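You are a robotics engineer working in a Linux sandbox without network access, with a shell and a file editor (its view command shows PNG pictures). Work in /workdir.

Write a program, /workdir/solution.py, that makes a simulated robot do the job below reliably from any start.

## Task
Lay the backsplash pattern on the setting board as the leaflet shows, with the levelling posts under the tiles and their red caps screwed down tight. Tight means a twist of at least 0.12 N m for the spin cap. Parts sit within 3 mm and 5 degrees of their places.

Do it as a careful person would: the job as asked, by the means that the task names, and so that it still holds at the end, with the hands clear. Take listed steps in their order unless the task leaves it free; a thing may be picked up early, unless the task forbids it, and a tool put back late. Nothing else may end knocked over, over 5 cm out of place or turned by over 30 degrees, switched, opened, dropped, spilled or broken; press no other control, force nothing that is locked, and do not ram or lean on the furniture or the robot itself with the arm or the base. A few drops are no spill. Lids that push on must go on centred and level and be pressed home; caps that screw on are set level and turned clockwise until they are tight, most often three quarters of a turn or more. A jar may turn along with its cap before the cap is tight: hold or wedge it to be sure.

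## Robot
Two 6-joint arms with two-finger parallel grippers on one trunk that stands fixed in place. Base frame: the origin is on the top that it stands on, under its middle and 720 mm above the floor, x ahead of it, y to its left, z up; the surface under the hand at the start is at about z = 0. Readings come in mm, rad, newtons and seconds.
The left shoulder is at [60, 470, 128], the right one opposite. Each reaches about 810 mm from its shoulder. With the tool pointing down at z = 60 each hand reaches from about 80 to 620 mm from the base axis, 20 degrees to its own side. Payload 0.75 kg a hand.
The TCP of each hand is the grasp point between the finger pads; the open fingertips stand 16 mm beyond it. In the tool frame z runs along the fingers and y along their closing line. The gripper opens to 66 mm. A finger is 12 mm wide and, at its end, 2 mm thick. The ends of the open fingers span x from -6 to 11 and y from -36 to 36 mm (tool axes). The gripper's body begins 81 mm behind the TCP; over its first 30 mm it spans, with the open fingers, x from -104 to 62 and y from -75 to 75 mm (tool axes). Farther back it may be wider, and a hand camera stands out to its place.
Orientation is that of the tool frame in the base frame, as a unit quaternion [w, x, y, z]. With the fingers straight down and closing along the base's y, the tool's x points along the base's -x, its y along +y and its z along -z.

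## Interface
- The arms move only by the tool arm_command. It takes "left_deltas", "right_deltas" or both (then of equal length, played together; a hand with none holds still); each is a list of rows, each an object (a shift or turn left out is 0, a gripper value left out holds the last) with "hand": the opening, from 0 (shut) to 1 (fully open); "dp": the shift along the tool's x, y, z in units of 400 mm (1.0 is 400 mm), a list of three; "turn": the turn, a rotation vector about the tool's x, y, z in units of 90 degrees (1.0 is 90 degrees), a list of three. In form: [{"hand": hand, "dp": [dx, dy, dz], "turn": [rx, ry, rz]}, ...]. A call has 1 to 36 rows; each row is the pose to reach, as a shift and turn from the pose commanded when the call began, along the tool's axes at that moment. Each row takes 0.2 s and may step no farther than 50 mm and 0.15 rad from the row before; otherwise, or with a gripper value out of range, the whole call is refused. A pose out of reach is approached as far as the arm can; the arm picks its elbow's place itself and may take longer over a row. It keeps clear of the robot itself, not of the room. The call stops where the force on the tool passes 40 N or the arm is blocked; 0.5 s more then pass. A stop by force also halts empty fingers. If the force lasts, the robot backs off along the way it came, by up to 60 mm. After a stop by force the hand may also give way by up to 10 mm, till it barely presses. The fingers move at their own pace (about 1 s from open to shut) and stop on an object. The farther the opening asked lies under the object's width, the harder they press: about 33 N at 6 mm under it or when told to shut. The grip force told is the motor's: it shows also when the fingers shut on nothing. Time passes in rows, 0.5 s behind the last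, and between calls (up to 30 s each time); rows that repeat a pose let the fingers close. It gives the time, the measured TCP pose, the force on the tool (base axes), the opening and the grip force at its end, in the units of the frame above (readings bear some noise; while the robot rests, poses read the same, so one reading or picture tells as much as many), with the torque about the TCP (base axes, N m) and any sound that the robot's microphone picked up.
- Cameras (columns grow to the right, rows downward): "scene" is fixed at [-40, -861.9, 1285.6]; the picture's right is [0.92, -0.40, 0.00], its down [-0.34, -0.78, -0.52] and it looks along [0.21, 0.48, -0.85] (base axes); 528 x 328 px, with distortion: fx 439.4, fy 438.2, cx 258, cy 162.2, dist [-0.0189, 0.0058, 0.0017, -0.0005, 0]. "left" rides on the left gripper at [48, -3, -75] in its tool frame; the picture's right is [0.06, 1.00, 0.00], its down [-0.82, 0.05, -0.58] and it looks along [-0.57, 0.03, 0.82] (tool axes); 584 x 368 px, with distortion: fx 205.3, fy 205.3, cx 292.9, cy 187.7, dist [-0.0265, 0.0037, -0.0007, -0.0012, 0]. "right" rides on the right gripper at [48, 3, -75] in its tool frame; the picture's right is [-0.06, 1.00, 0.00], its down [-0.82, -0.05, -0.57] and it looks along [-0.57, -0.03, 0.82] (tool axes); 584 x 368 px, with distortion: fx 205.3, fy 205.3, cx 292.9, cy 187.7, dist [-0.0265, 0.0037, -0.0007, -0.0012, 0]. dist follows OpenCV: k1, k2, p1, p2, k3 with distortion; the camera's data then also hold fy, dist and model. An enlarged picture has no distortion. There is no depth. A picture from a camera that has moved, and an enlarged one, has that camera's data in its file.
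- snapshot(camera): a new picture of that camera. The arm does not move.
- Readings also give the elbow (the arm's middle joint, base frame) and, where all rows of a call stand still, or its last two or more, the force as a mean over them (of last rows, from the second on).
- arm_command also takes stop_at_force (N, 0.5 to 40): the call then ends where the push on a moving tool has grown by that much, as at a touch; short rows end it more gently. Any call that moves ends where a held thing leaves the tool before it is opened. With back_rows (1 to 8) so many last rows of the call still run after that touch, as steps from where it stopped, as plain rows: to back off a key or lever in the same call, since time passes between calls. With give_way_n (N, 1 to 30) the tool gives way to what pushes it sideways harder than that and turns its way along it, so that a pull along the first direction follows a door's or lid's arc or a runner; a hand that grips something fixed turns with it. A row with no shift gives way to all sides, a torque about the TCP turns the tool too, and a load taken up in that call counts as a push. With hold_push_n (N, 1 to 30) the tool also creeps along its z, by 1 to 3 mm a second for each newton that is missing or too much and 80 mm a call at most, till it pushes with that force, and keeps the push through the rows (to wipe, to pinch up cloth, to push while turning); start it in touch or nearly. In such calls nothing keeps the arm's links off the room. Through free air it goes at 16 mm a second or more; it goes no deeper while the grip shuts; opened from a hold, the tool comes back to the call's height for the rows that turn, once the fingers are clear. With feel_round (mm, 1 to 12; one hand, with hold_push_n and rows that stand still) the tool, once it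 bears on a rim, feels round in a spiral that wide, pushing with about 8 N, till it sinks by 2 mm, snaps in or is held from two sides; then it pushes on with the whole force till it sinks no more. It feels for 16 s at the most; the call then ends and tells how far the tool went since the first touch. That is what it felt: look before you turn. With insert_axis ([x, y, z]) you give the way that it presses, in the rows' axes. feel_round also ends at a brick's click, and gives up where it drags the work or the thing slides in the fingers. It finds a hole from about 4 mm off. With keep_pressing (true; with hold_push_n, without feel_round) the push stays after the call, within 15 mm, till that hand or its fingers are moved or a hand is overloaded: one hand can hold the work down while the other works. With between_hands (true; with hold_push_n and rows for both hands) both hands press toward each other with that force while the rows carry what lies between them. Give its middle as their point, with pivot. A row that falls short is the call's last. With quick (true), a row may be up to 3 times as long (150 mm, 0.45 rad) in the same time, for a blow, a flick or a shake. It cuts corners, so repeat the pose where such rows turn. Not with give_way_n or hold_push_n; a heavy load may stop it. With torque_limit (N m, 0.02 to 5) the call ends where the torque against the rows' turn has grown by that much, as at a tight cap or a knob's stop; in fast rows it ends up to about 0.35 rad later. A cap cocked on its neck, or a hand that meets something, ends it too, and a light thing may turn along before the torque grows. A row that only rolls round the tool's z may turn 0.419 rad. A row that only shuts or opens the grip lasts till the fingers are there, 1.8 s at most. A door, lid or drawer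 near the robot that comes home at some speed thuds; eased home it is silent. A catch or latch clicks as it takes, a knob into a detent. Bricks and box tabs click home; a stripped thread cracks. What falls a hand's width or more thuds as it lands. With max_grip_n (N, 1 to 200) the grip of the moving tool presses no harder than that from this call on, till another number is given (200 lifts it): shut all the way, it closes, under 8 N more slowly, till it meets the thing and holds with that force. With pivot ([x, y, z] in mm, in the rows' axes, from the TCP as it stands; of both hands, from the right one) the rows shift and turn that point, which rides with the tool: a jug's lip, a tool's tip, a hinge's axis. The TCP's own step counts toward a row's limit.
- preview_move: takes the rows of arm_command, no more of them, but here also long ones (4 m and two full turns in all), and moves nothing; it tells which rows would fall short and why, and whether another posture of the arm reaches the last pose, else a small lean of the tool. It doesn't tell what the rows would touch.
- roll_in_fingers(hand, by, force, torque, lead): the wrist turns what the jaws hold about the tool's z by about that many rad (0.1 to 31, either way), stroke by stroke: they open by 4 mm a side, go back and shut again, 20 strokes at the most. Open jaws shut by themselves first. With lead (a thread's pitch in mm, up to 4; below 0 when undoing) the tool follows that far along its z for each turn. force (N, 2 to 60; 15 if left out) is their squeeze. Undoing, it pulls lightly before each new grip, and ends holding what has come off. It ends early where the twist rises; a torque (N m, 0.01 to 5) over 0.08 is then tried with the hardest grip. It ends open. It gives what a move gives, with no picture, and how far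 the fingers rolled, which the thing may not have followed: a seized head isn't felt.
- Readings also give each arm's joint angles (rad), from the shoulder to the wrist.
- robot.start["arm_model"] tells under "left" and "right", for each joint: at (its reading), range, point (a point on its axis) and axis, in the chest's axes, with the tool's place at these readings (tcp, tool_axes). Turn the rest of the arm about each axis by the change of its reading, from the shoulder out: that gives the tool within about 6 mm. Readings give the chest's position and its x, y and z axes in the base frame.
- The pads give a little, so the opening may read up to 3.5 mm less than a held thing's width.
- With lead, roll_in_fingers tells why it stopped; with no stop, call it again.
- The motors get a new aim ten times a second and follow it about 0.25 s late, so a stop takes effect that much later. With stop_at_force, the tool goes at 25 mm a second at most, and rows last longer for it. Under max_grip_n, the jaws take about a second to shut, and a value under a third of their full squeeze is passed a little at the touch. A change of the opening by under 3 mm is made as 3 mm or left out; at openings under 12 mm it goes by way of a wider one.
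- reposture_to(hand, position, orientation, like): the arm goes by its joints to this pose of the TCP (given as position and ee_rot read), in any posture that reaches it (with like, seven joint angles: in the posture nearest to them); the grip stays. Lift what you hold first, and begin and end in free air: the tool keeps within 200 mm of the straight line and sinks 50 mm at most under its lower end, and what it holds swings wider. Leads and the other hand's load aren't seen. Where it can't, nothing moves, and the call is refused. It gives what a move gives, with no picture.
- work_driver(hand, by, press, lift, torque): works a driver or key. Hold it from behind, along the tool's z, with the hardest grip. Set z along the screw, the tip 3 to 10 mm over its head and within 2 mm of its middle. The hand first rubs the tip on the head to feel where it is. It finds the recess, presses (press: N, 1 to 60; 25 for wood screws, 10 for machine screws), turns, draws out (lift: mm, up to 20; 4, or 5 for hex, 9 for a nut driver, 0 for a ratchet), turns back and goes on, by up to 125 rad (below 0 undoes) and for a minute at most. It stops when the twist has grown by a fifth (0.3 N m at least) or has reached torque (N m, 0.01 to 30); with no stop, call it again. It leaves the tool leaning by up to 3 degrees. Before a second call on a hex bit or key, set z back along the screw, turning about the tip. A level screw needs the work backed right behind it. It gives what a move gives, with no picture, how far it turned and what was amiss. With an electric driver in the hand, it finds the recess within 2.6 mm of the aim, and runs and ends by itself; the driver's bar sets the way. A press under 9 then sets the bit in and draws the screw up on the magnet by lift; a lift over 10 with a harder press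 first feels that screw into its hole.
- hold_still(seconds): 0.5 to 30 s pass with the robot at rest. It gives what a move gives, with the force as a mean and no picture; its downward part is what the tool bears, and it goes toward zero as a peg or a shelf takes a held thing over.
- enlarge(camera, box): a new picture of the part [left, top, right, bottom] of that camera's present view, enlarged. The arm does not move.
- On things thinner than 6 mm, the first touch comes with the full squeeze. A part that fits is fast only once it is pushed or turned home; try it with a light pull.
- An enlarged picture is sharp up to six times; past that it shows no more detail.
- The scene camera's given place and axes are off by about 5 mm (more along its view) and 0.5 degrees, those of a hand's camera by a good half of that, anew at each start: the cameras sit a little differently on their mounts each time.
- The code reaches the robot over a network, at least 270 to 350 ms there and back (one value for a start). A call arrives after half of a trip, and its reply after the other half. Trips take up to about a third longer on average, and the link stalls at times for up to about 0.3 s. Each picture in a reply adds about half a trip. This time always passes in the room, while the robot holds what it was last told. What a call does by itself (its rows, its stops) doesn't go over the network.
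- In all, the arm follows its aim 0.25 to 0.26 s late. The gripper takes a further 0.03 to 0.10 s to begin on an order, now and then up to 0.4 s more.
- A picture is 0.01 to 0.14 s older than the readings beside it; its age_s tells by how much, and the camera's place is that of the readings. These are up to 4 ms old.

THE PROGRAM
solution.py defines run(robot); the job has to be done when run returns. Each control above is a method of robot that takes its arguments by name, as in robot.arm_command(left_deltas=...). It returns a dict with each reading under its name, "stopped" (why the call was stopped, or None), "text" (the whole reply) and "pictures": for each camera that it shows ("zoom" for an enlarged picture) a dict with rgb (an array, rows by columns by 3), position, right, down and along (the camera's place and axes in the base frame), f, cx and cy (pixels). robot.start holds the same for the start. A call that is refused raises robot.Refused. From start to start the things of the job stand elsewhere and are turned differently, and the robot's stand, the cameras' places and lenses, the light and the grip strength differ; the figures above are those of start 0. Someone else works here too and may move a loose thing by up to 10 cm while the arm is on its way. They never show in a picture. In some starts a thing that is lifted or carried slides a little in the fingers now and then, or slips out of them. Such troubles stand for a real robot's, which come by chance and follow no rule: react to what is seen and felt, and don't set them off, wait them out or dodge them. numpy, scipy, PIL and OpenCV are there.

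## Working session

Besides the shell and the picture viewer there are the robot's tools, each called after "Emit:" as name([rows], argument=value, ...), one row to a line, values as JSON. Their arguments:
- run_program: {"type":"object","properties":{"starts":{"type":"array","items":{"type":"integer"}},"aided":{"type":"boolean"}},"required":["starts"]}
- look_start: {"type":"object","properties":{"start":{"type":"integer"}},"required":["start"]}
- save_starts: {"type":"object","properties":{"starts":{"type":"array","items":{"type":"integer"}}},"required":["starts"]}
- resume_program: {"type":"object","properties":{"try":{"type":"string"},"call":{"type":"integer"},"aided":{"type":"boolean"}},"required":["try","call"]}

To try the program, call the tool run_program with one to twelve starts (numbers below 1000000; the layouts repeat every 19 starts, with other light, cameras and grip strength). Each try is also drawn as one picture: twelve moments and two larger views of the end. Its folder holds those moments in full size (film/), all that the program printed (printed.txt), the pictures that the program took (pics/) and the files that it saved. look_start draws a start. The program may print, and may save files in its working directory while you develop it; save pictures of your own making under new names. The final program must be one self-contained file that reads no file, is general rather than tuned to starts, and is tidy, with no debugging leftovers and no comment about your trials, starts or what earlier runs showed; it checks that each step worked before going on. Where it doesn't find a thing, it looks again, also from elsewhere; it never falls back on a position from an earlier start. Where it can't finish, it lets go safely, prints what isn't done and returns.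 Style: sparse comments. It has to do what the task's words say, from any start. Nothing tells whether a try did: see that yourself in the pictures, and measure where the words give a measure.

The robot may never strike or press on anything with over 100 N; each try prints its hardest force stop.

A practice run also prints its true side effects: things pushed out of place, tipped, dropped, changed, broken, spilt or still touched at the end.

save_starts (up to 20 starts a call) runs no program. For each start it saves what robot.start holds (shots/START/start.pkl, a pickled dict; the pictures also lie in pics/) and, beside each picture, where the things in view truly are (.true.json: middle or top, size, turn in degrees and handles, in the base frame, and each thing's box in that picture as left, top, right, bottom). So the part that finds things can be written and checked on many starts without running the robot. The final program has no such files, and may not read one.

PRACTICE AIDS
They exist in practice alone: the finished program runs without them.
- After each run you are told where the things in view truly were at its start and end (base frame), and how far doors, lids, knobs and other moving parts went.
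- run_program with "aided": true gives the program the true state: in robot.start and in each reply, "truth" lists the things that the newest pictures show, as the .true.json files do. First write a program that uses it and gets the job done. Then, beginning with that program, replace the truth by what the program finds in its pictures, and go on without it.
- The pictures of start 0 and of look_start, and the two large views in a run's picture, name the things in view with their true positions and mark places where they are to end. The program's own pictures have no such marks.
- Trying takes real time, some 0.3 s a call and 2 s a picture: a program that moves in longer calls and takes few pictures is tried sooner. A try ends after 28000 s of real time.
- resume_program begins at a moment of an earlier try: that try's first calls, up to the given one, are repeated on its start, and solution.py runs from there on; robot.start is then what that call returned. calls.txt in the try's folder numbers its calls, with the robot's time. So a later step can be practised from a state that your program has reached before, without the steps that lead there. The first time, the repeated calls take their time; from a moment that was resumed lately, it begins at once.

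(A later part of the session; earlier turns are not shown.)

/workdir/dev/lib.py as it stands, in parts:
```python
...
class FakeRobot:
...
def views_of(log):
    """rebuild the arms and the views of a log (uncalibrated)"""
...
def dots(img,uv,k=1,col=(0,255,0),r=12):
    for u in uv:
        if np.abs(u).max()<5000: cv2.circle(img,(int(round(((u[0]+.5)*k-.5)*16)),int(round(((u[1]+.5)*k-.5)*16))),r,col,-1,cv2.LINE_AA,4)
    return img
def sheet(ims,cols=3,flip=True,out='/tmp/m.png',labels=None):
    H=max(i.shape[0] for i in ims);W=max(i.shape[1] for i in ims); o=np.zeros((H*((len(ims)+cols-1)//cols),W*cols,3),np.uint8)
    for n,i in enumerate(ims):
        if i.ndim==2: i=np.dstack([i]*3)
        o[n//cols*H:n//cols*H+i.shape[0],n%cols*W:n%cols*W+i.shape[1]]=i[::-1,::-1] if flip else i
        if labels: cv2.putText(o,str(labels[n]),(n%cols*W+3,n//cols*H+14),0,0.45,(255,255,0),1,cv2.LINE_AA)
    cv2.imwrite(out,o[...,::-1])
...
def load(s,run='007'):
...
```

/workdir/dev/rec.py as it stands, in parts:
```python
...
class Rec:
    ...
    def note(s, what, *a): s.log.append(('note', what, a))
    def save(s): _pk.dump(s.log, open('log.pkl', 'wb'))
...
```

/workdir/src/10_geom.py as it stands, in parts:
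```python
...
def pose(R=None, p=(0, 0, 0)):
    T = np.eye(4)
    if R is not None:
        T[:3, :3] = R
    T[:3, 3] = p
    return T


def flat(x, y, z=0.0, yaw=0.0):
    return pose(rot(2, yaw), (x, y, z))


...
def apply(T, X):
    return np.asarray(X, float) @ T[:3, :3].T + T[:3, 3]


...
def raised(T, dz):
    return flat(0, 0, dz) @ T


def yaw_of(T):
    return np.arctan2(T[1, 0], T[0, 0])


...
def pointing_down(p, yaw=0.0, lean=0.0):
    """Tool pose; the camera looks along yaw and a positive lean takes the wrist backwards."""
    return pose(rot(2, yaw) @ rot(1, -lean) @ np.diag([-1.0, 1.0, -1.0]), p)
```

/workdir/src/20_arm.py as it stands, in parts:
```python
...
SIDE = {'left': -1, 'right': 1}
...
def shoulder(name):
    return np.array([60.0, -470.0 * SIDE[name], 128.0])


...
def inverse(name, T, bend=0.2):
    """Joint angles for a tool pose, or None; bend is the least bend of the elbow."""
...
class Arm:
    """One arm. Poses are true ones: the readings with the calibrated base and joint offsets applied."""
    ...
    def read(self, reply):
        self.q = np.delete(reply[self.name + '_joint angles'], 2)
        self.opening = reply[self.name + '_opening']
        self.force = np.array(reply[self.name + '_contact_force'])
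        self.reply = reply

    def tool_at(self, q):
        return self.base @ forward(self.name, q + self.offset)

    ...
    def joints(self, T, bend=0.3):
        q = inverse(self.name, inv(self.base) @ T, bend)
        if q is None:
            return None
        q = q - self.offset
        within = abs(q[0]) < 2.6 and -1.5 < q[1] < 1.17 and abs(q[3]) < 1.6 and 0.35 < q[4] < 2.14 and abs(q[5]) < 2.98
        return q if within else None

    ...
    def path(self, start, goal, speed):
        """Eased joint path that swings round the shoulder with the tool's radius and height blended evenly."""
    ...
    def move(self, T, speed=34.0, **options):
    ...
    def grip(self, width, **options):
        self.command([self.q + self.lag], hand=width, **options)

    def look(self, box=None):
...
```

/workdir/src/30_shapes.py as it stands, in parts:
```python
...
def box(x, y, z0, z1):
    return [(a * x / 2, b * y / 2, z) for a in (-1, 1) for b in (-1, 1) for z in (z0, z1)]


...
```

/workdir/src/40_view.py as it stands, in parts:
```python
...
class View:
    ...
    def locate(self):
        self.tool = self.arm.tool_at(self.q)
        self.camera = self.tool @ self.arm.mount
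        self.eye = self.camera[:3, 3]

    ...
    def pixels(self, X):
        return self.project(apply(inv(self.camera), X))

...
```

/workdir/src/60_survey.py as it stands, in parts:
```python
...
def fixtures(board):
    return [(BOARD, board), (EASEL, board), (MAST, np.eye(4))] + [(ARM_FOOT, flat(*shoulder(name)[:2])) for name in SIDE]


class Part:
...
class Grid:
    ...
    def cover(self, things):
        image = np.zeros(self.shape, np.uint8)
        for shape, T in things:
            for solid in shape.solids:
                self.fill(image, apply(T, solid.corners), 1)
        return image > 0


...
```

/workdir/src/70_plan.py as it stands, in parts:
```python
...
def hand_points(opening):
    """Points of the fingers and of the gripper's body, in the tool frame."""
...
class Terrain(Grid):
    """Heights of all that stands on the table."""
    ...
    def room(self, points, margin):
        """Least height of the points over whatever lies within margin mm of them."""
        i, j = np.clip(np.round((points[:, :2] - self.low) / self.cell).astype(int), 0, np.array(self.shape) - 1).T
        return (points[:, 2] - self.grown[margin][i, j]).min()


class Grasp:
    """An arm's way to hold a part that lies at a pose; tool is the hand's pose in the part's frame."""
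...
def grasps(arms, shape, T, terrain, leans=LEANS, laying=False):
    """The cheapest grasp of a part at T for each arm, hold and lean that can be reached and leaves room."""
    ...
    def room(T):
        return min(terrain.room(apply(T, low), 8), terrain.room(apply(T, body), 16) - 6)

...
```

View /workdir/start0/pics/000_scene.png

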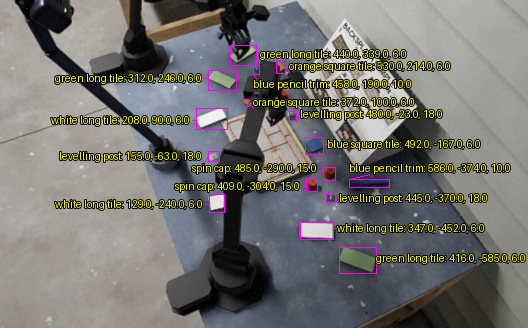

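```bash
cd /workdir; cat dev/lib.py dev/rec.py dev/mk.sh dev/p6.py dev/p7.py; cat /tmp/t15.py; cat dev/recal.py; ls runs/007_start0 shots shots/0 pics
```

```text
import glob,pickle,sys,time,json,os
exec(''.join(open(f).read() for f in sorted(glob.glob('/workdir/src/*.py'))))
np.set_printoptions(precision=2,suppress=True,linewidth=220)
class FakeRobot:
    def __init__(s,start): s.start=start
def views_of(log):
    """rebuild the arms and the views of a log (uncalibrated)"""
    rb=FakeRobot(log[0][2]); arms={n:Arm(rb,n) for n in SIDE}; out=[]; truth={}
    for i,(name,k,r) in enumerate(log):
        if name=='note': out.append((i,k,r)); continue
        if 'left_joint angles' in r:
            for a in arms.values(): a.read(r)
        if name in('snapshot','enlarge') and k['camera'] in arms:
            a=arms[k['camera']]; p=r['pictures']['zoom' if name=='enlarge' else a.name]
            q=inverse(a.name,camera_pose(p)@inv(a.told_mount),0.02)
            if q is not None and np.abs(wrap(q-a.q)).max()<.05: a.q=a.q+wrap(q-a.q)
            v=View(p,a); v.index=i; v.zoom=name=='enlarge'; v.truth=r.get('truth'); out.append((i,'view',v))
    return arms,out
def draw(view,shape,T,img=None,k=2,col=None):
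    if img is None: img=cv2.resize(view.rgb,None,fx=k,fy=k,interpolation=cv2.INTER_CUBIC)
    P,D,o=shape.edges(apply(inv(T),view.eye))
    dots(img,view.pixels(apply(T,P[o])),k,col or (0,255,0)); dots(img,view.pixels(apply(T,P[~o])),k,col or (255,255,0))
    return img
def dots(img,uv,k=1,col=(0,255,0),r=12):
    for u in uv:
        if np.abs(u).max()<5000: cv2.circle(img,(int(round(((u[0]+.5)*k-.5)*16)),int(round(((u[1]+.5)*k-.5)*16))),r,col,-1,cv2.LINE_AA,4)
    return img
def sheet(ims,cols=3,flip=True,out='/tmp/m.png',labels=None):
    H=max(i.shape[0] for i in ims);W=max(i.shape[1] for i in ims); o=np.zeros((H*((len(ims)+cols-1)//cols),W*cols,3),np.uint8)
    for n,i in enumerate(ims):
        if i.ndim==2: i=np.dstack([i]*3)
        o[n//cols*H:n//cols*H+i.shape[0],n%cols*W:n%cols*W+i.shape[1]]=i[::-1,::-1] if flip else i
        if labels: cv2.putText(o,str(labels[n]),(n%cols*W+3,n//cols*H+14),0,0.45,(255,255,0),1,cv2.LINE_AA)
    cv2.imwrite(out,o[...,::-1])
def shape_of(name): return POST if 'post' in name else CAP if 'cap' in name else TRIM if 'trim' in name else SQUARE if 'square' in name else LONG
def true_pose(t): return flat(t['centre'][0],t['centre'][1],t['foot_top_z'][0],np.radians(t['yaw']))
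def load(s,run='007'):
    arms,ev=views_of(pickle.load(open(f'/workdir/runs/{run}_start{s}/log.pkl','rb')))
    B,c=pickle.load(open('/tmp/calib.pkl','rb'))[s]
    for n,a in arms.items():
        a.offset,a.mount=c[n][:2]
        if len(c[n])>2: a.base=c[n][2]
    out={}
    for (i,k,r),(j,k2,v) in zip(ev,ev[1:]):
        if k2=='view' and k!='view': v.locate(); v.note=r; out.setdefault(k,[]).append(v)
    out['truth']=[r[0] for i,k,r in ev if k=='truth'][0]
    return arms,B,out
def kind_of(n): return 'post' if 'post' in n else 'cap' if 'cap' in n else 'trim' if 'trim' in n else n.split()[0]

import pickle as _pk, time as _tm
np.set_printoptions(precision=2, suppress=True, linewidth=200)
class Rec:
    def __init__(s, robot): s._r = robot; s.start = robot.start; s.Refused = robot.Refused; s.log = [('start', {}, robot.start)]; s.t0 = _tm.time()
    def __getattr__(s, name):
        def f(**k):
            r = getattr(s._r, name)(**k); s.log.append((name, k, r)); return r
        return f
    def note(s, what, *a): s.log.append(('note', what, a))
    def save(s): _pk.dump(s.log, open('log.pkl', 'wb'))
_out = open('out.txt', 'w')
def say(*a): print(*a, file=_out, flush=True)
#!/bin/bash
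# mk.sh probe.py : solution = src + rec + probe
cd /workdir; cat src/*.py dev/rec.py "$@" > solution.py; python3 -c "import ast;ast.parse(open('solution.py').read())"
def run(robot):
    robot=Rec(robot)
    arms=[Arm(robot,'right'),Arm(robot,'left')]; truth={}
    def tr(reply):
        for t in (reply.get('truth') or {}).get('things',[]) if isinstance(reply.get('truth'),dict) else (reply.get('truth') or []):
            truth[(t['name'],tuple(t['centre']))]=t
    try:
        tr(robot.start)
        found=[seek_board(View(robot.start['pictures'][a.name],a)) for a in arms]
        board=max(found,key=lambda f:f[1])[0]
        park=lambda a: a.move(mirrored(a,260,-560,240,0.3))
        park(arms[1]); sights=[]
        for a in arms:
            s=SIDE[a.name]
            for i,(dx,dy,z,yaw,lean) in enumerate(CALIBRATION):
                T=within_reach(a,mirrored(a,board[0,3]+dx,s*board[1,3]+dy,z,yaw,lean))
                if T is None: say('no pose',a.name,i); continue
                if not a.move(T): say('stopped',a.name,i,a.reply['text'][:200])
                robot.note('cal',a.name,i); v=a.look(); tr(robot.log[-1][2])
                P=sight_board(v,board)
                if P is None: P=sight_board(v)
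                say(a.name,i,None if P is None else untwist(v.camera@P))
                if P is not None: sights.append((v,P))
                if i in(0,4): robot.note('tips',a.name); a.look(FINGERTIP_BOX)
            for k,(x,y,z,yaw,lean) in enumerate([(330,-110,230,1.57,.3),(350,-130,230,1.57,0),(350,-250,240,1.57,0),(350,-370,240,1.57,0),(370,-490,240,1.57,0),(380,-610,240,1.57,0),
                       (440,-420,240,0,.25),(400,-230,240,0,.25),(300,-330,240,0,0),(190,-200,240,0,0)]):
                T=within_reach(a,mirrored(a,x,y,z,yaw,lean))
                if T is None: say('no survey pose',a.name,k); continue
                if not a.move(T): say('stopped',a.name,k,a.reply['text'][:200])
                robot.note('survey',a.name,k); a.look(); tr(robot.log[-1][2])
            park(a)
        board,err=calibrate(arms,sights,flat(board[0,3],board[1,3],BED_HEIGHT,yaw_of(board)))
        say('board',untwist(board),'rms',err.std(0)); say(err)
        for a in arms: say(a.name,np.degrees(a.offset),untwist(inv(a.told_mount)@a.mount))
        say(len(truth)); robot.note('truth',list(truth.values()))
        for a in arms:
            for t in truth.values():
                c=np.array(t['centre'],float)
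                if (c[1]>0)!=(a.name=='left'): continue
                az=np.arctan2(*(c-shoulder(a.name))[1::-1]); y0=np.radians(t['yaw'])+(np.pi/2 if 'trim' in t['name'] and t['size'][1]>t['size'][0] else 0)
                yaw=az+wrap(y0-az,np.pi/2 if ('post' in t['name'] or 'square' in t['name']) else np.pi)
                for lean in (0,.1,.2,.3,.4,None):
                    if lean is None: break
                    T=pointing_down((c[0],c[1],t['foot_top_z'][1]+60),yaw,lean)
                    if a.joints(T) is not None and a.joints(raised(T,30)) is not None and apply(T,[-104,0,-81])[0]<590: break
                if lean is None: say('skip',t['name'],c); continue
                a.move(raised(T,30)); a.move(T)
                v=View.__new__(View); v.__dict__.update(sights[0][0].__dict__); v.arm=a; v.q=a.q; v.locate()
                X=apply(flat(c[0],c[1],0,np.radians(t['yaw'])),box(t['size'][0]+20,t['size'][1]+20,0,t['size'][2]))
                uv=v.pixels(X); lo,hi=np.maximum(uv.min(0),0),np.minimum(uv.max(0),(583,367))
                robot.note('close',t); a.look([*lo,*hi]); a.move(raised(T,30))
            a.move(raised(within_reach(a,mirrored(a,300,-400,160)),0)); park(a)
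    finally:
        robot.save(); print('real',round(_tm.time()-robot.t0))
def run(robot):
    robot=Rec(robot); rng=np.random.default_rng(1)
    L,R=Arm(robot,'left'),Arm(robot,'right'); out=[]
    L.move(mirrored(L,260,-560,240,0.3))
    for i in range(14):
        while True:
            T=pointing_down([rng.uniform(220,430),rng.uniform(-220,60),95],rng.choice([0,1.57,-1.57]),rng.choice([0,0,.2]))
            if R.joints(raised(T,40)) is not None and R.joints(T) is not None: break
        R.move(raised(T,40)); T=flat(*rng.normal(0,1.2,2))@T
        R.move(raised(T,12),12); m1=R.miss(raised(T,12))
        R.trace=[]; ok=R.settle(raised(T,12),0.4,1.0,exact=i%2==0); R.look(); m2=R.miss(raised(T,12)); n=len(R.trace)
        for e,c,q,l in R.trace: say('      ',e[:3],'want',1000*c,'q',1000*(q-R.trace[0][2]),'lag',1000*l)
        R.move(flat(*m2[:2]*0)@T,6); R.look(); m3=R.miss(T)
        say(i,'arrive',m1[:3],'settled',ok,n,m2[:3],np.degrees(m2[3:]),'down',m3[:3]); out.append(np.r_[m1[:3],m2[:3],m3[:3],n])
        R.move(raised(T,40))
    print(np.sqrt(np.mean(np.square(out),0)))
exec(open('/workdir/dev/lib.py').read())
st=pickle.load(open('/workdir/shots/0/start.pkl','rb')); arms=[Arm(FakeRobot(st),n) for n in SIDE]
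for s in map(int,sys.argv[1:]):
    B,P=pickle.load(open(f'/workdir/dev/worlds/world{s}.pkl','rb')); loose=[Part(*p) for p in P if p[0]!='post' or p[2]>.3]; laid=[]; o=[]; t0=time.time()
    for kind,x,y in PATTERN:
        sh=KINDS[kind]; tgt=B@seat(kind,x,y)
        if kind=='cap': tgt=raised(tgt,22)
        ter=lambda skip:Terrain(B,fixtures(B)+[(p.shape,p.pose) for p in loose if p is not skip]+[(p.shape,p.pose) for p in laid if p.kind in('post','cap') and skip is not None or p.kind=='cap'])
        gives=grasps(arms,sh,tgt,ter(1),(0.,) if kind=='cap' else LEANS[:7],True); best=[]
        for p in [p for p in loose if p.kind==kind]:
            T=ter(p); takes=grasps(arms,sh,p.pose,T); c=best_pair(takes,gives); best.append((c[0],c,p,takes,T))
        c0,c,p,takes,T=min(best,key=lambda b:b[0]); tag='%s %s%.1f/%.1f'%(kind[:2],c[1].arm.name[0],c[1].lean,c0) if c[1] else kind[:2]+' none'
        if c0>5:
            r=best_relay(arms,sh,takes,gives,T); tag+=' R%.1f'%r[0]+(str(r[2].pose[:2,3].astype(int)) if r[1] else '[takes %d gives %d]'%(len(takes),len(gives)))
        o.append(tag); loose.remove(p); laid.append(Part(kind,B@seat(kind,x,y)))
    print(s,B[:2,3].round(),'%.0fs'%(time.time()-t0),' | '.join(o))
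exec(open('/workdir/dev/lib.py').read())
out={}
for s in (0,1,2,3,4,5,7,9,11,13,14,18):
    arms,ev=views_of(pickle.load(open(f'/workdir/runs/007_start{s}/log.pkl','rb')))
    S=[Sighting(v) for (i,k,r),(j,k2,v) in zip(ev,ev[1:]) if k=='cal']
    Bs={n:calibrate(a,[x for x in S if x.good and x.view.arm is a]) for n,a in arms.items()}
    B=flat(*np.mean([b[:2,3] for b in Bs.values()],0),BED_HEIGHT,np.mean([yaw_of(b) for b in Bs.values()]))
    out[s]=(B,{n:(a.offset,a.mount,B@inv(Bs[n])) for n,a in arms.items()})
pickle.dump(out,open('/tmp/calib.pkl','wb'))
pics:

runs/007_start0:
calls.txt
film
film.png
log.pkl
out.txt
pics
printed.txt
solution.py

shots:
0
1
10
11
12
13
14
15
16
17
18
2
3
4
5
6
7
8
9

shots/0:
pics
start.pkl
```

```bash
cd /workdir; ls runs/007_start0/pics | head -100 | tr '\n' ' '; cat > /tmp/a.py <<'E'
exec(open('/workdir/dev/lib.py').read())
if not os.path.exists('/tmp/calib.pkl'): os.system('cp /workdir/dev/calib007.pkl /tmp/calib.pkl')
arms,B,o=load(0)
print({k:len(v) for k,v in o.items()})
ims=[v.rgb for v in o['cal'][:2]]+[v.rgb for v in o['close'][:7]]
sheet(ims,3)
print(json.dumps(o['truth'][0]))
for t in o['truth']: print(t['name'],t['centre'],t['size'],t['yaw'])
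E
python3 /tmp/a.py
```

```text
000_left.json 000_left.png 000_right.json 000_right.png 000_scene.json 000_scene.png 004_right.json 004_right.png 005_zoom.json 005_zoom.png 008_right.json 008_right.png 010_right.json 010_right.png 013_right.json 013_right.png 016_right.json 016_right.png 017_zoom.json 017_zoom.png 020_right.json 020_right.png 022_right.json 022_right.png 025_right.json 025_right.png 027_right.json 027_right.png 030_right.json 030_right.png 032_right.json 032_right.png 035_right.json 035_right.png 037_right.json 037_right.png 040_right.json 040_right.png 042_right.json 042_right.png 045_right.json 045_right.png 048_right.json 048_right.png 050_right.json 050_right.png 056_left.json 056_left.png 057_zoom.json 057_zoom.png 060_left.json 060_left.png 062_left.json 062_left.png 065_left.json 065_left.png 068_left.json 068_left.png 069_zoom.json 069_zoom.png 072_left.json 072_left.png 074_left.json 074_left.png 077_left.json 077_left.png 079_left.json 079_left.png 081_left.json 081_left.png 084_left.json 084_left.png 086_left.json 086_left.png 088_left.json 088_left.png 091_left.json 091_left.png 093_left.json 093_left.png 096_left.json 096_left.png 098_left.json 098_left.png 100_left.json 100_left.png 105_zoom.json 105_zoom.png 110_zoom.json 110_zoom.png 115_zoom.json 115_zoom.png 120_zoom.json 120_zoom.png 125_zoom.json 125_zoom.png 129_zoom.json 129_zoom.png 134_zoom.json 134_zoom.png {'cal': 16, 'tips': 4, 'survey': 20, 'close': 15, 'truth': 16}
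{"name": "white long tile", "centre": [208.0, 90.0, 6.0], "size": [101.0, 48.0, 12.0], "yaw": 3.0, "tilt": 0, "foot_top_z": [0.0, 12.0]}
white long tile [208.0, 90.0, 6.0] [101.0, 48.0, 12.0] 3.0
green long tile [416.0, -585.0, 6.0] [101.0, 48.0, 12.0] -46.0
orange square tile [372.0, 100.0, 6.0] [48.0, 48.0, 12.0] 24.0
blue square tile [492.0, -167.0, 6.0] [48.0, 48.0, 12.0] -179.0
white long tile [129.0, -240.0, 6.0] [101.0, 48.0, 12.0] 169.0
green long tile [312.0, 246.0, 6.0] [101.0, 48.0, 12.0] 124.0
green long tile [440.0, 339.0, 6.0] [101.0, 48.0, 12.0] -163.0
orange square tile [530.0, 214.0, 6.0] [48.0, 48.0, 12.0] 108.0
white long tile [347.0, -452.0, 6.0] [101.0, 48.0, 12.0] -27.0
blue pencil trim [458.0, 190.0, 10.0] [128.0, 18.0, 20.0] -89.0
blue pencil trim [586.0, -374.0, 10.0] [128.0, 18.0, 20.0] -21.0
levelling post [155.0, -63.0, 18.0] [24.0, 30.0, 36.0] 93.0
levelling post [480.0, -23.0, 18.0] [24.0, 30.0, 36.0] -26.0
levelling post [445.0, -370.0, 18.0] [24.0, 30.0, 36.0] -120.0
spin cap [409.0, -304.0, 15.0] [38.0, 38.0, 30.0] 54.0
spin cap [485.0, -290.0, 15.0] [38.0, 38.0, 30.0] -26.0
```

View /tmp/m.png

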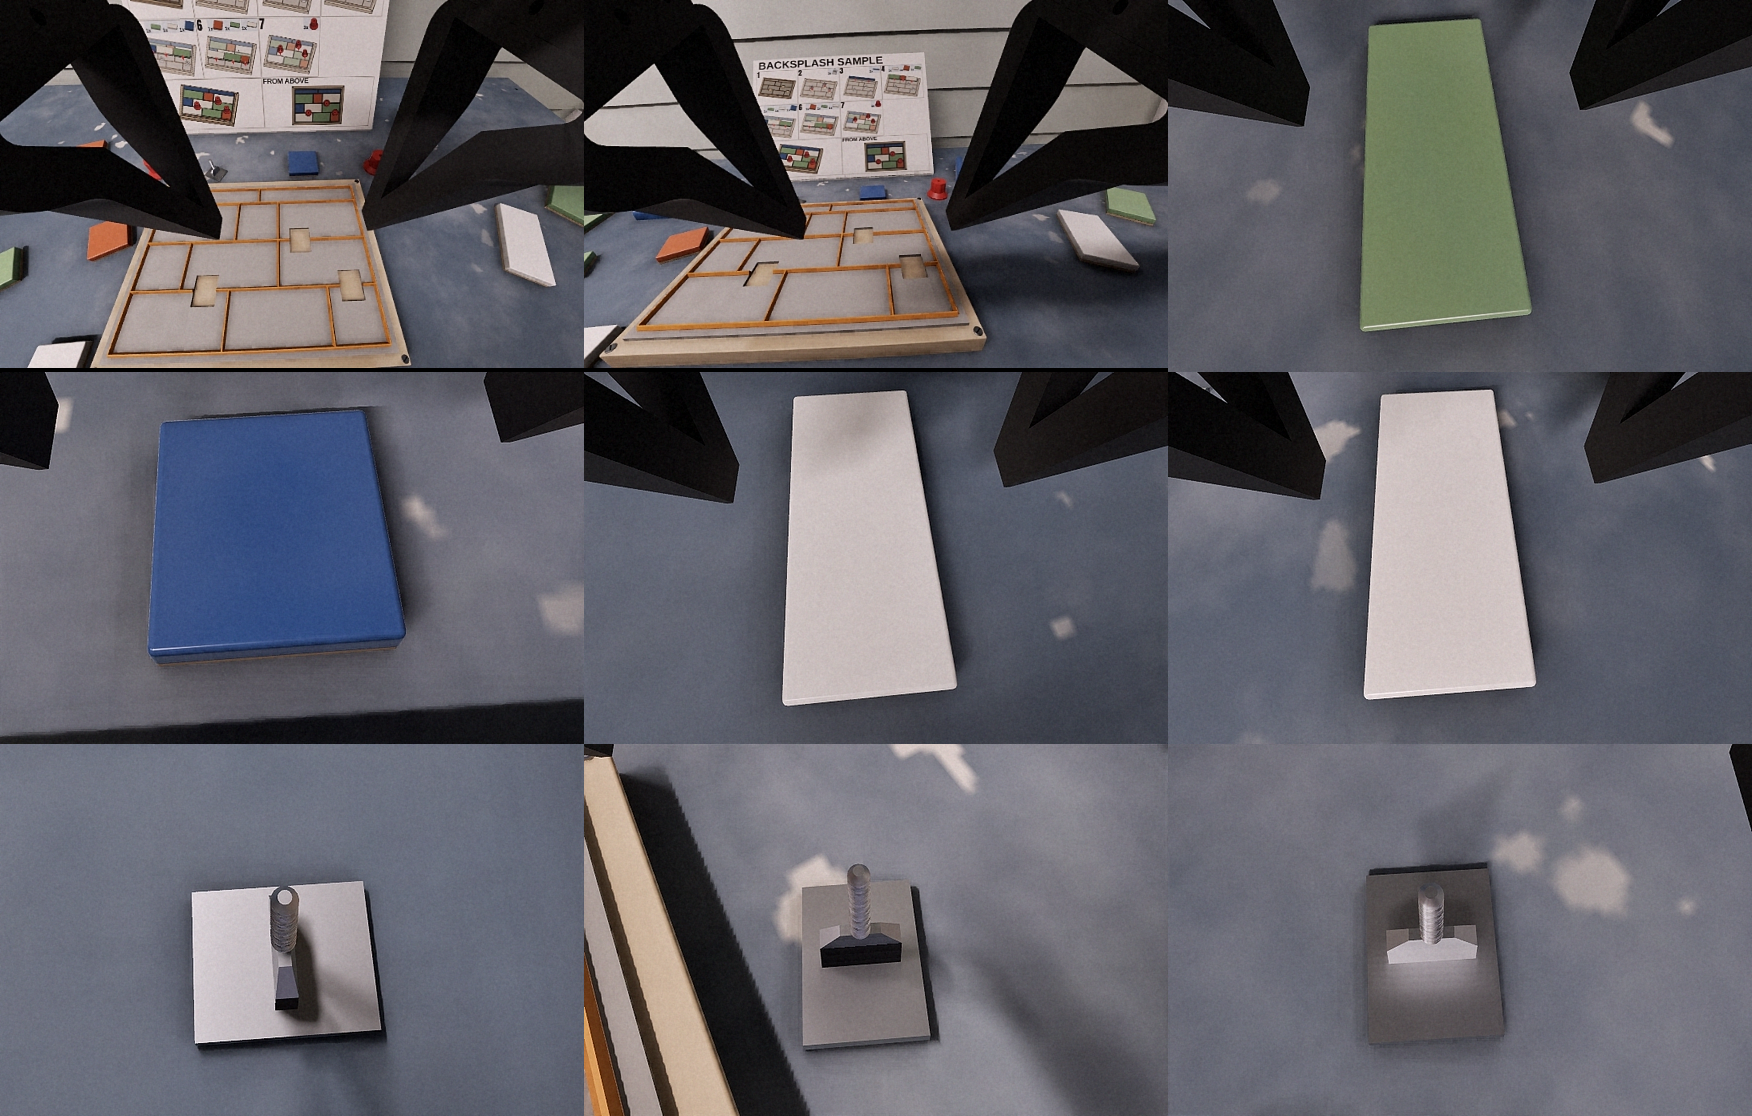

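```bash
cd /workdir; cat > /tmp/a.py <<'E'
exec(open('/workdir/dev/lib.py').read())
st=pickle.load(open('/workdir/shots/0/start.pkl','rb')); arms=[Arm(FakeRobot(st),n) for n in SIDE]
ims=[]
for s,xy in ((0,(586,-374)),(3,(594,-336)),(1,(569,315)),(18,(639,-274)),(2,(103,330)),(11,(200,-411)),(7,(428,9)),(7,None)):
    B,P=pickle.load(open(f'/workdir/dev/worlds/world{s}.pkl','rb')); loose=[Part(*p) for p in P if p[0]!='post' or p[2]>.3]
    for p in ([min(loose,key=lambda p:np.linalg.norm(p.at-xy))] if xy else [p for p in loose if p.kind=='cap']):
        ter=Terrain(B,fixtures(B)+[(o.shape,o.pose) for o in loose if o is not p])
        g=grasps(arms,p.shape,p.pose,ter); print(s,p.kind,p.at,round(np.degrees(yaw_of(p.pose))),'board',B[:2,3],np.degrees(yaw_of(B)).round(),list(g))
        if not xy and g: continue
        im=cv2.applyColorMap(np.clip(np.sqrt(ter.grown[2])*16,0,255).astype(np.uint8),cv2.COLORMAP_JET)[...,::-1].copy()
        im[ter.cover([(p.shape,p.pose)])]=255
        i,j=((p.at-ter.low)/2).astype(int); ims.append(cv2.resize(im[max(i-90,0):i+90,j-90:j+90],None,fx=2,fy=2,interpolation=0))
        if g: continue
        hold=HOLDS[p.shape][0]; f,b=hand_points(hold[3]); arm=min(arms,key=lambda a:np.linalg.norm(shoulder(a.name)[:2]-p.at))
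        for turn in np.arange(0,6.2,p.shape.period or 1.0):
          o=[]
          for lean in (0,.24,-.24,.48):
            G=Grasp(arm,p.shape,hold,lean,p.pose@flat(0,0,0,turn),0); t=G.pose@G.tool
            o.append('%.2f:%d%d b%.0f f%.0f'%(lean,arm.joints(t) is not None,arm.joints(raised(t,HOVER),.35) is not None,ter.room(apply(t,b),16),ter.room(apply(t,f),2)))
          print('   ',round(turn,1),o)
sheet(ims,4)
E
python3 /tmp/a.py
```

```text
0 trim [ 589.3  -370.12] 160 board [345.1  -97.89] 0.0 []
    0.0 ['0.00:11 b-102 f6', '0.24:11 b-117 f6', '-0.24:11 b-53 f5', '0.48:00 b-124 f5']
    3.1 ['0.00:11 b-109 f6', '0.24:11 b-87 f6', '-0.24:10 b-126 f5', '0.48:11 b-51 f5']
3 trim [ 590.16 -342.38] 0 board [341.35 -54.29] -1.0 []
    0.0 ['0.00:11 b-175 f6', '0.24:11 b-103 f6', '-0.24:00 b-239 f6', '0.48:11 b-28 f5']
    3.1 ['0.00:11 b-86 f6', '0.24:00 b-143 f6', '-0.24:11 b-30 f6', '0.48:00 b-193 f5']
1 post [568.49 304.8 ] 116 board [333.91  -5.83] -1.0 [('left', 0, 0.0), ('left', 0, 0.12), ('left', 0, -0.12), ('left', 0, 0.24), ('left', 0, -0.24), ('left', 0, 0.36), ('left', 0, -0.36), ('left', 0, 0.48), ('left', 0, 0.6), ('left', 1, 0.0), ('left', 1, 0.12), ('left', 1, -0.12), ('left', 1, 0.24), ('left', 1, -0.24), ('left', 1, 0.36), ('left', 1, -0.36), ('left', 1, 0.48), ('left', 1, 0.6)]
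18 blue [ 639.44 -266.05] 66 board [338.4    5.08] 1.0 [('right', 0, 0.6)]
2 white [104.5  329.55] 18 board [ 340.32 -100.43] -0.0 []
    0.0 ['0.00:11 b-67 f0', '0.24:11 b-73 f5', '-0.24:11 b-74 f-0', '0.48:11 b-75 f2']
    3.1 ['0.00:11 b-67 f0', '0.24:11 b-73 f1', '-0.24:11 b-69 f4', '0.48:11 b-75 f-3']
11 white [ 194.54 -413.71] 120 board [338.91  -3.69] -1.0 []
    0.0 ['0.00:11 b-67 f-8', '0.24:11 b-68 f-2', '-0.24:11 b-79 f-9', '0.48:11 b-65 f-0']
    3.1 ['0.00:11 b-67 f-8', '0.24:11 b-78 f-9', '-0.24:11 b-70 f-6', '0.48:11 b-84 f-11']
7 white [426.25   6.91] 96 board [288.13 -51.86] -0.0 []
    0.0 ['0.00:10 b58 f-16', '0.24:00 b41 f-17', '-0.24:11 b54 f-17', '0.48:00 b21 f-17']
    3.1 ['0.00:00 b58 f-16', '0.24:11 b41 f-17', '-0.24:00 b43 f-17', '0.48:11 b21 f-17']
7 cap [ 528.87 -303.79] 0 board [288.13 -51.86] -0.0 [('right', 0, -0.36), ('right', 0, 0.48), ('right', 0, 0.6)]
7 cap [ 469.14 -354.47] 0 board [288.13 -51.86] -0.0 [('right', 0, 0.0), ('right', 0, 0.12), ('right', 0, -0.12), ('right', 0, 0.24), ('right', 0, -0.24), ('right', 0, 0.36), ('right', 0, -0.36), ('right', 0, 0.48), ('right', 0, 0.6)]
7 cap [108.62  14.62] 0 board [288.13 -51.86] -0.0 [('left', 0, -0.36), ('left', 0, 0.48), ('left', 0, 0.6), ('right', 0, -0.36), ('right', 0, 0.48), ('right', 0, 0.6)]
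```

View /tmp/m.png

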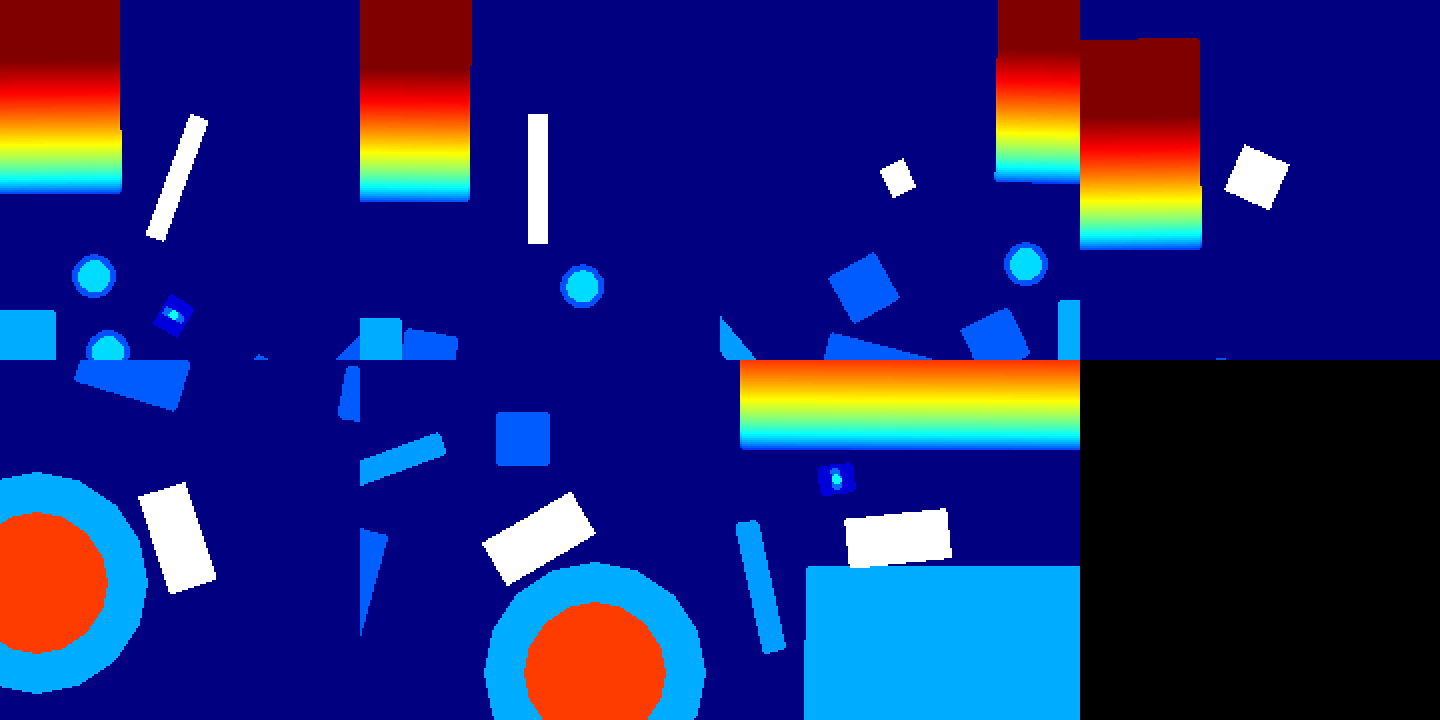

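```bash
cd /workdir; cat > /tmp/a.py <<'E'
exec(open('/workdir/dev/lib.py').read())
arms,B,o=load(3)
ims=[o['cal'][i].rgb for i in (3,6,7,15)]+[o['survey'][i].rgb for i in (0,10)]
sheet(ims,3)
E
python3 /tmp/a.py; ls runs/007_start3/film; python3 -c "
from PIL import Image; import glob
for f in sorted(glob.glob('/workdir/runs/007_start3/film/*'))[:3]: print(f,Image.open(f).size)"
```

```text
00_0s.png
01_19s.png
02_38s.png
03_56s.png
04_76s.png
05_96s.png
06_121s.png
07_147s.png
08_177s.png
09_209s.png
10_255s.png
11_287s.png
/workdir/runs/007_start3/film/00_0s.png (640, 400)
/workdir/runs/007_start3/film/01_19s.png (640, 400)
/workdir/runs/007_start3/film/02_38s.png (640, 400)
```

View /tmp/m.png

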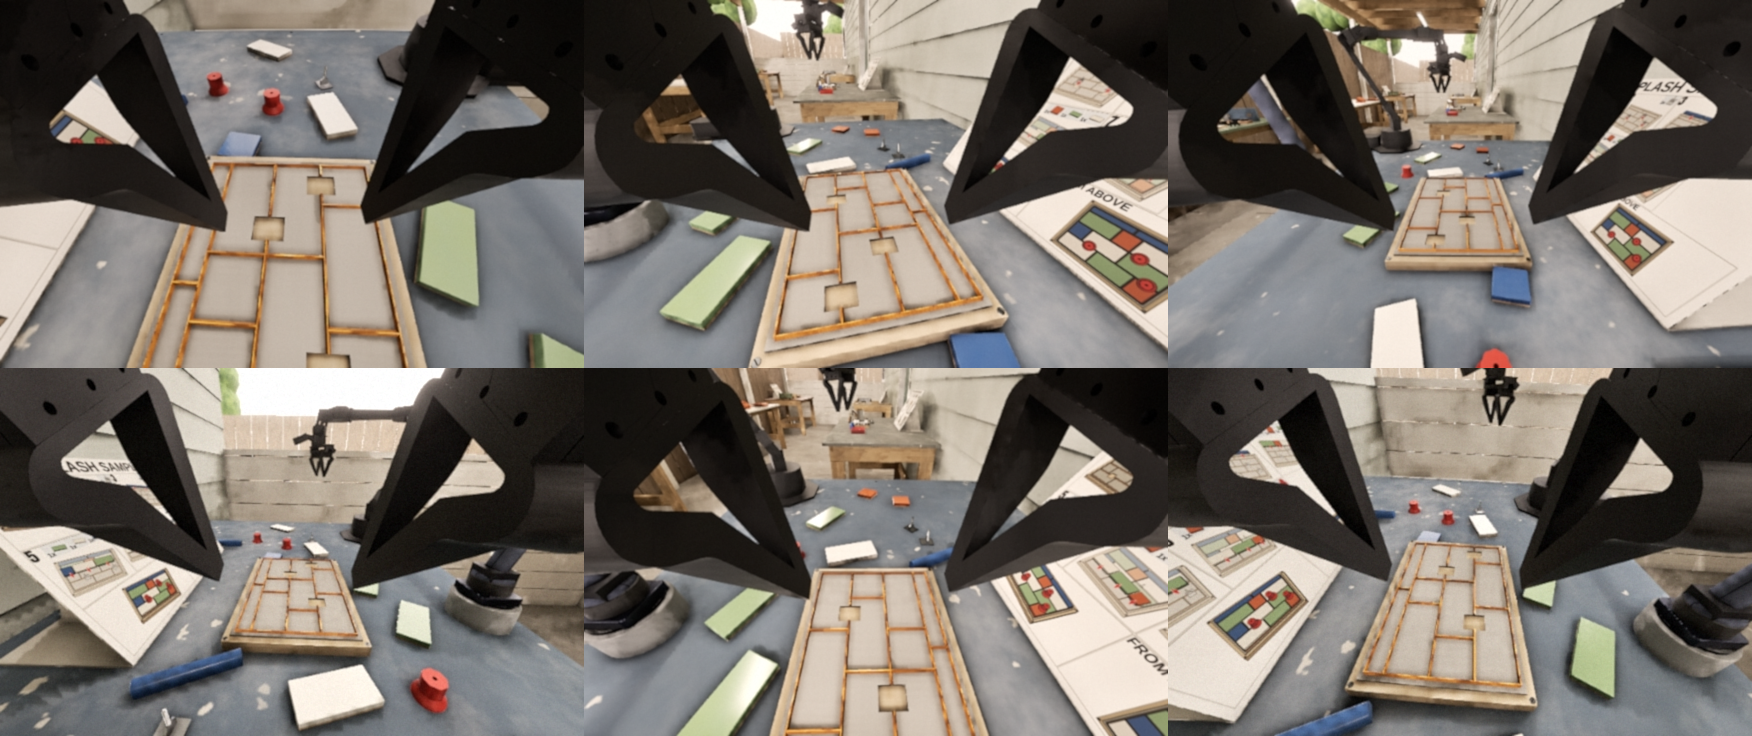

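View /workdir/runs/007_start3/film.png

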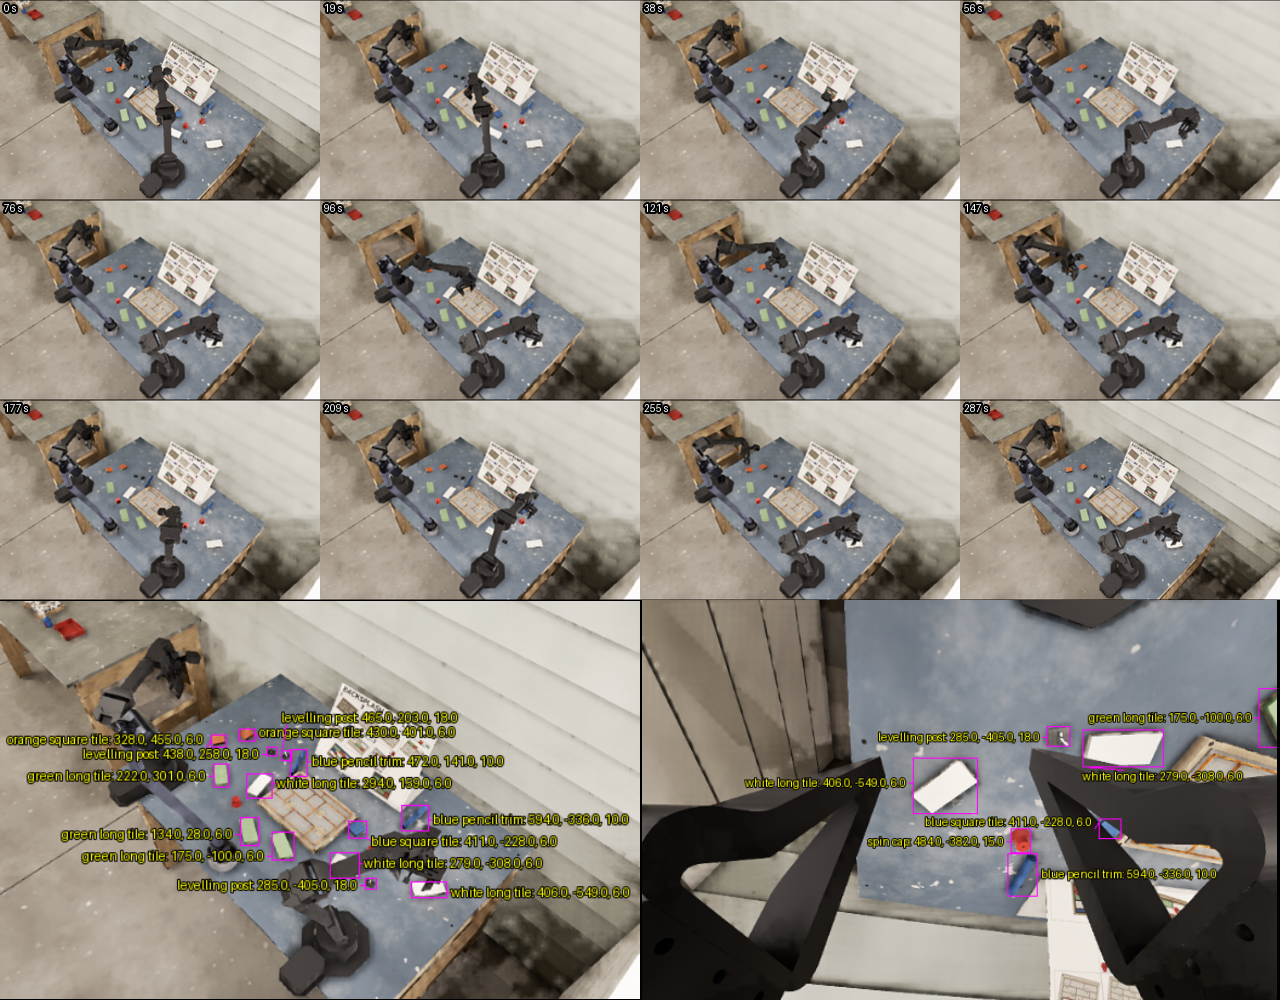

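```bash
cd /workdir; cat > dev/p8.py <<'E'
def run(robot):
    robot=Rec(robot)
    L,R=Arm(robot,'left'),Arm(robot,'right')
    try:
        L.move(pointing_down((300,170,170),-1.57,0.55))
        for yaw,w in ((0,66),(1.57,66),(1.57,20),(-1.57,48)):
            R.move(pointing_down((310,-110,130),yaw,0),hand=w); R.grip(w)
            v=L.look(); uv=v.pixels(apply(R.tool,box(250,250,-240,30))); lo,hi=np.maximum(uv.min(0),0),np.minimum(uv.max(0),(583,367))
            robot.note('g',R.tool); L.look([*lo,*hi])
        R.move(pointing_down((300,-300,130),-2.6,0.5)); robot.note('b',R.tool); R.look()
        R.move(pointing_down((300,-200,130),2.6,0.5)); robot.note('b',R.tool); R.look()
    finally: robot.save()
E
dev/mk.sh dev/p8.py
```

```text
(no output)
```

Emit:
run_program(starts=[3], aided=true)

```text
start 3: the program crashed; ended at 30 s after 18 calls; force stops 0; side effects: none; picture: runs/009_start3/film.png
truly, at the start (base frame, mm): white long tile middle [294.0, 159.0, 6.0], turned -165.0 degrees; green long tile middle [175.0, -100.0, 6.0], turned -113.0 degrees; orange square tile middle [430.0, 401.0, 6.0], turned 87.0 degrees; blue square tile middle [411.0, -228.0, 6.0], turned -10.0 degrees; white long tile middle [279.0, -308.0, 6.0], turned 107.0 degrees; green long tile middle [134.0, 28.0, 6.0], turned 62.0 degrees; green long tile middle [222.0, 301.0, 6.0], turned -122.0 degrees; orange square tile middle [328.0, 455.0, 6.0], turned -28.0 degrees; white long tile middle [406.0, -549.0, 6.0], turned -37.0 degrees; blue pencil trim middle [472.0, 141.0, 10.0], turned -156.0 degrees; blue pencil trim middle [594.0, -336.0, 10.0], turned -179.0 degrees; levelling post middle [465.0, 203.0, 18.0], turned -91.0 degrees; levelling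 post middle [438.0, 258.0, 18.0], turned 36.0 degrees; levelling post middle [285.0, -405.0, 18.0], turned 22.0 degrees; spin cap middle [375.0, -328.0, 15.0], turned -118.0 degrees; spin cap middle [484.0, -382.0, 15.0], turned 6.0 degrees
truly, at the end (base frame, mm): white long tile middle [294.0, 159.0, 6.0], turned -165.0 degrees; green long tile middle [175.0, -100.0, 6.0], turned -113.0 degrees; orange square tile middle [430.0, 401.0, 6.0], turned 87.0 degrees; blue square tile middle [411.0, -228.0, 6.0], turned -10.0 degrees; white long tile middle [279.0, -308.0, 6.0], turned 107.0 degrees; green long tile middle [134.0, 28.0, 6.0], turned 62.0 degrees; green long tile middle [222.0, 301.0, 6.0], turned -122.0 degrees; orange square tile middle [328.0, 455.0, 6.0], turned -28.0 degrees; white long tile middle [406.0, -549.0, 6.0], turned -37.0 degrees; blue pencil trim middle [472.0, 141.0, 10.0], turned -156.0 degrees; blue pencil trim middle [594.0, -336.0, 10.0], turned -179.0 degrees; levelling post middle [465.0, 203.0, 18.0], turned -91.0 degrees; levelling post middle [438.0, 258.0, 18.0], turned 36.0 degrees; levelling post middle [285.0, -405.0, 18.0], turned 22.0 degrees; spin cap middle [375.0, -328.0, 15.0], turned -118.0 degrees; spin cap middle [484.0, -382.0, 15.0], turned 6.0 degrees
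Traceback (most recent call last):
  File "solution.py", line 1039, in run
    R.move(pointing_down((300,-300,130),-2.6,0.5)); robot.note('b',R.tool); R.look()
    ~~~~~~^^^^^^^^^^^^^^^^^^^^^^^^^^^^^^^^^^^^^^^^
  File "solution.py", line 192, in move
    raise Trouble('a pose is out of reach')
<run_path>.Trouble: a pose is out of reach
```

```bash
cd /workdir; cat > /tmp/a.py <<'E'
exec(open('/workdir/dev/lib.py').read())
arms,ev=views_of(pickle.load(open('/workdir/runs/009_start3/log.pkl','rb')))
B,c=pickle.load(open('/tmp/calib.pkl','rb'))[3]
for n,a in arms.items(): a.offset,a.mount,a.base=c[n]
ims=[]
for k,((i,kk,r),(j,k2,v)) in enumerate([p for p in zip(ev,ev[1:]) if p[0][1]=='g']):
    v.locate(); T=arms['right'].tool_at(inverse('right',r[0])); im=(255*(cv2.resize(v.rgb,None,fx=1.4,fy=1.4,interpolation=2)/255.)**.5).astype(np.uint8)
    for z in np.arange(-200,21,20):
        for u in np.arange(-120,121,20):
            dots(im,v.pixels(apply(T,[[u,0,z] if k==0 else [0,u,z]])),1.4,(255,0,0) if u==0 or z==0 else (255,255,0) if u%100==0 or z%100==0 else (0,255,0),22)
    ims.append(im)
sheet(ims,2)
E
python3 /tmp/a.py
```

```text
(no output)
```

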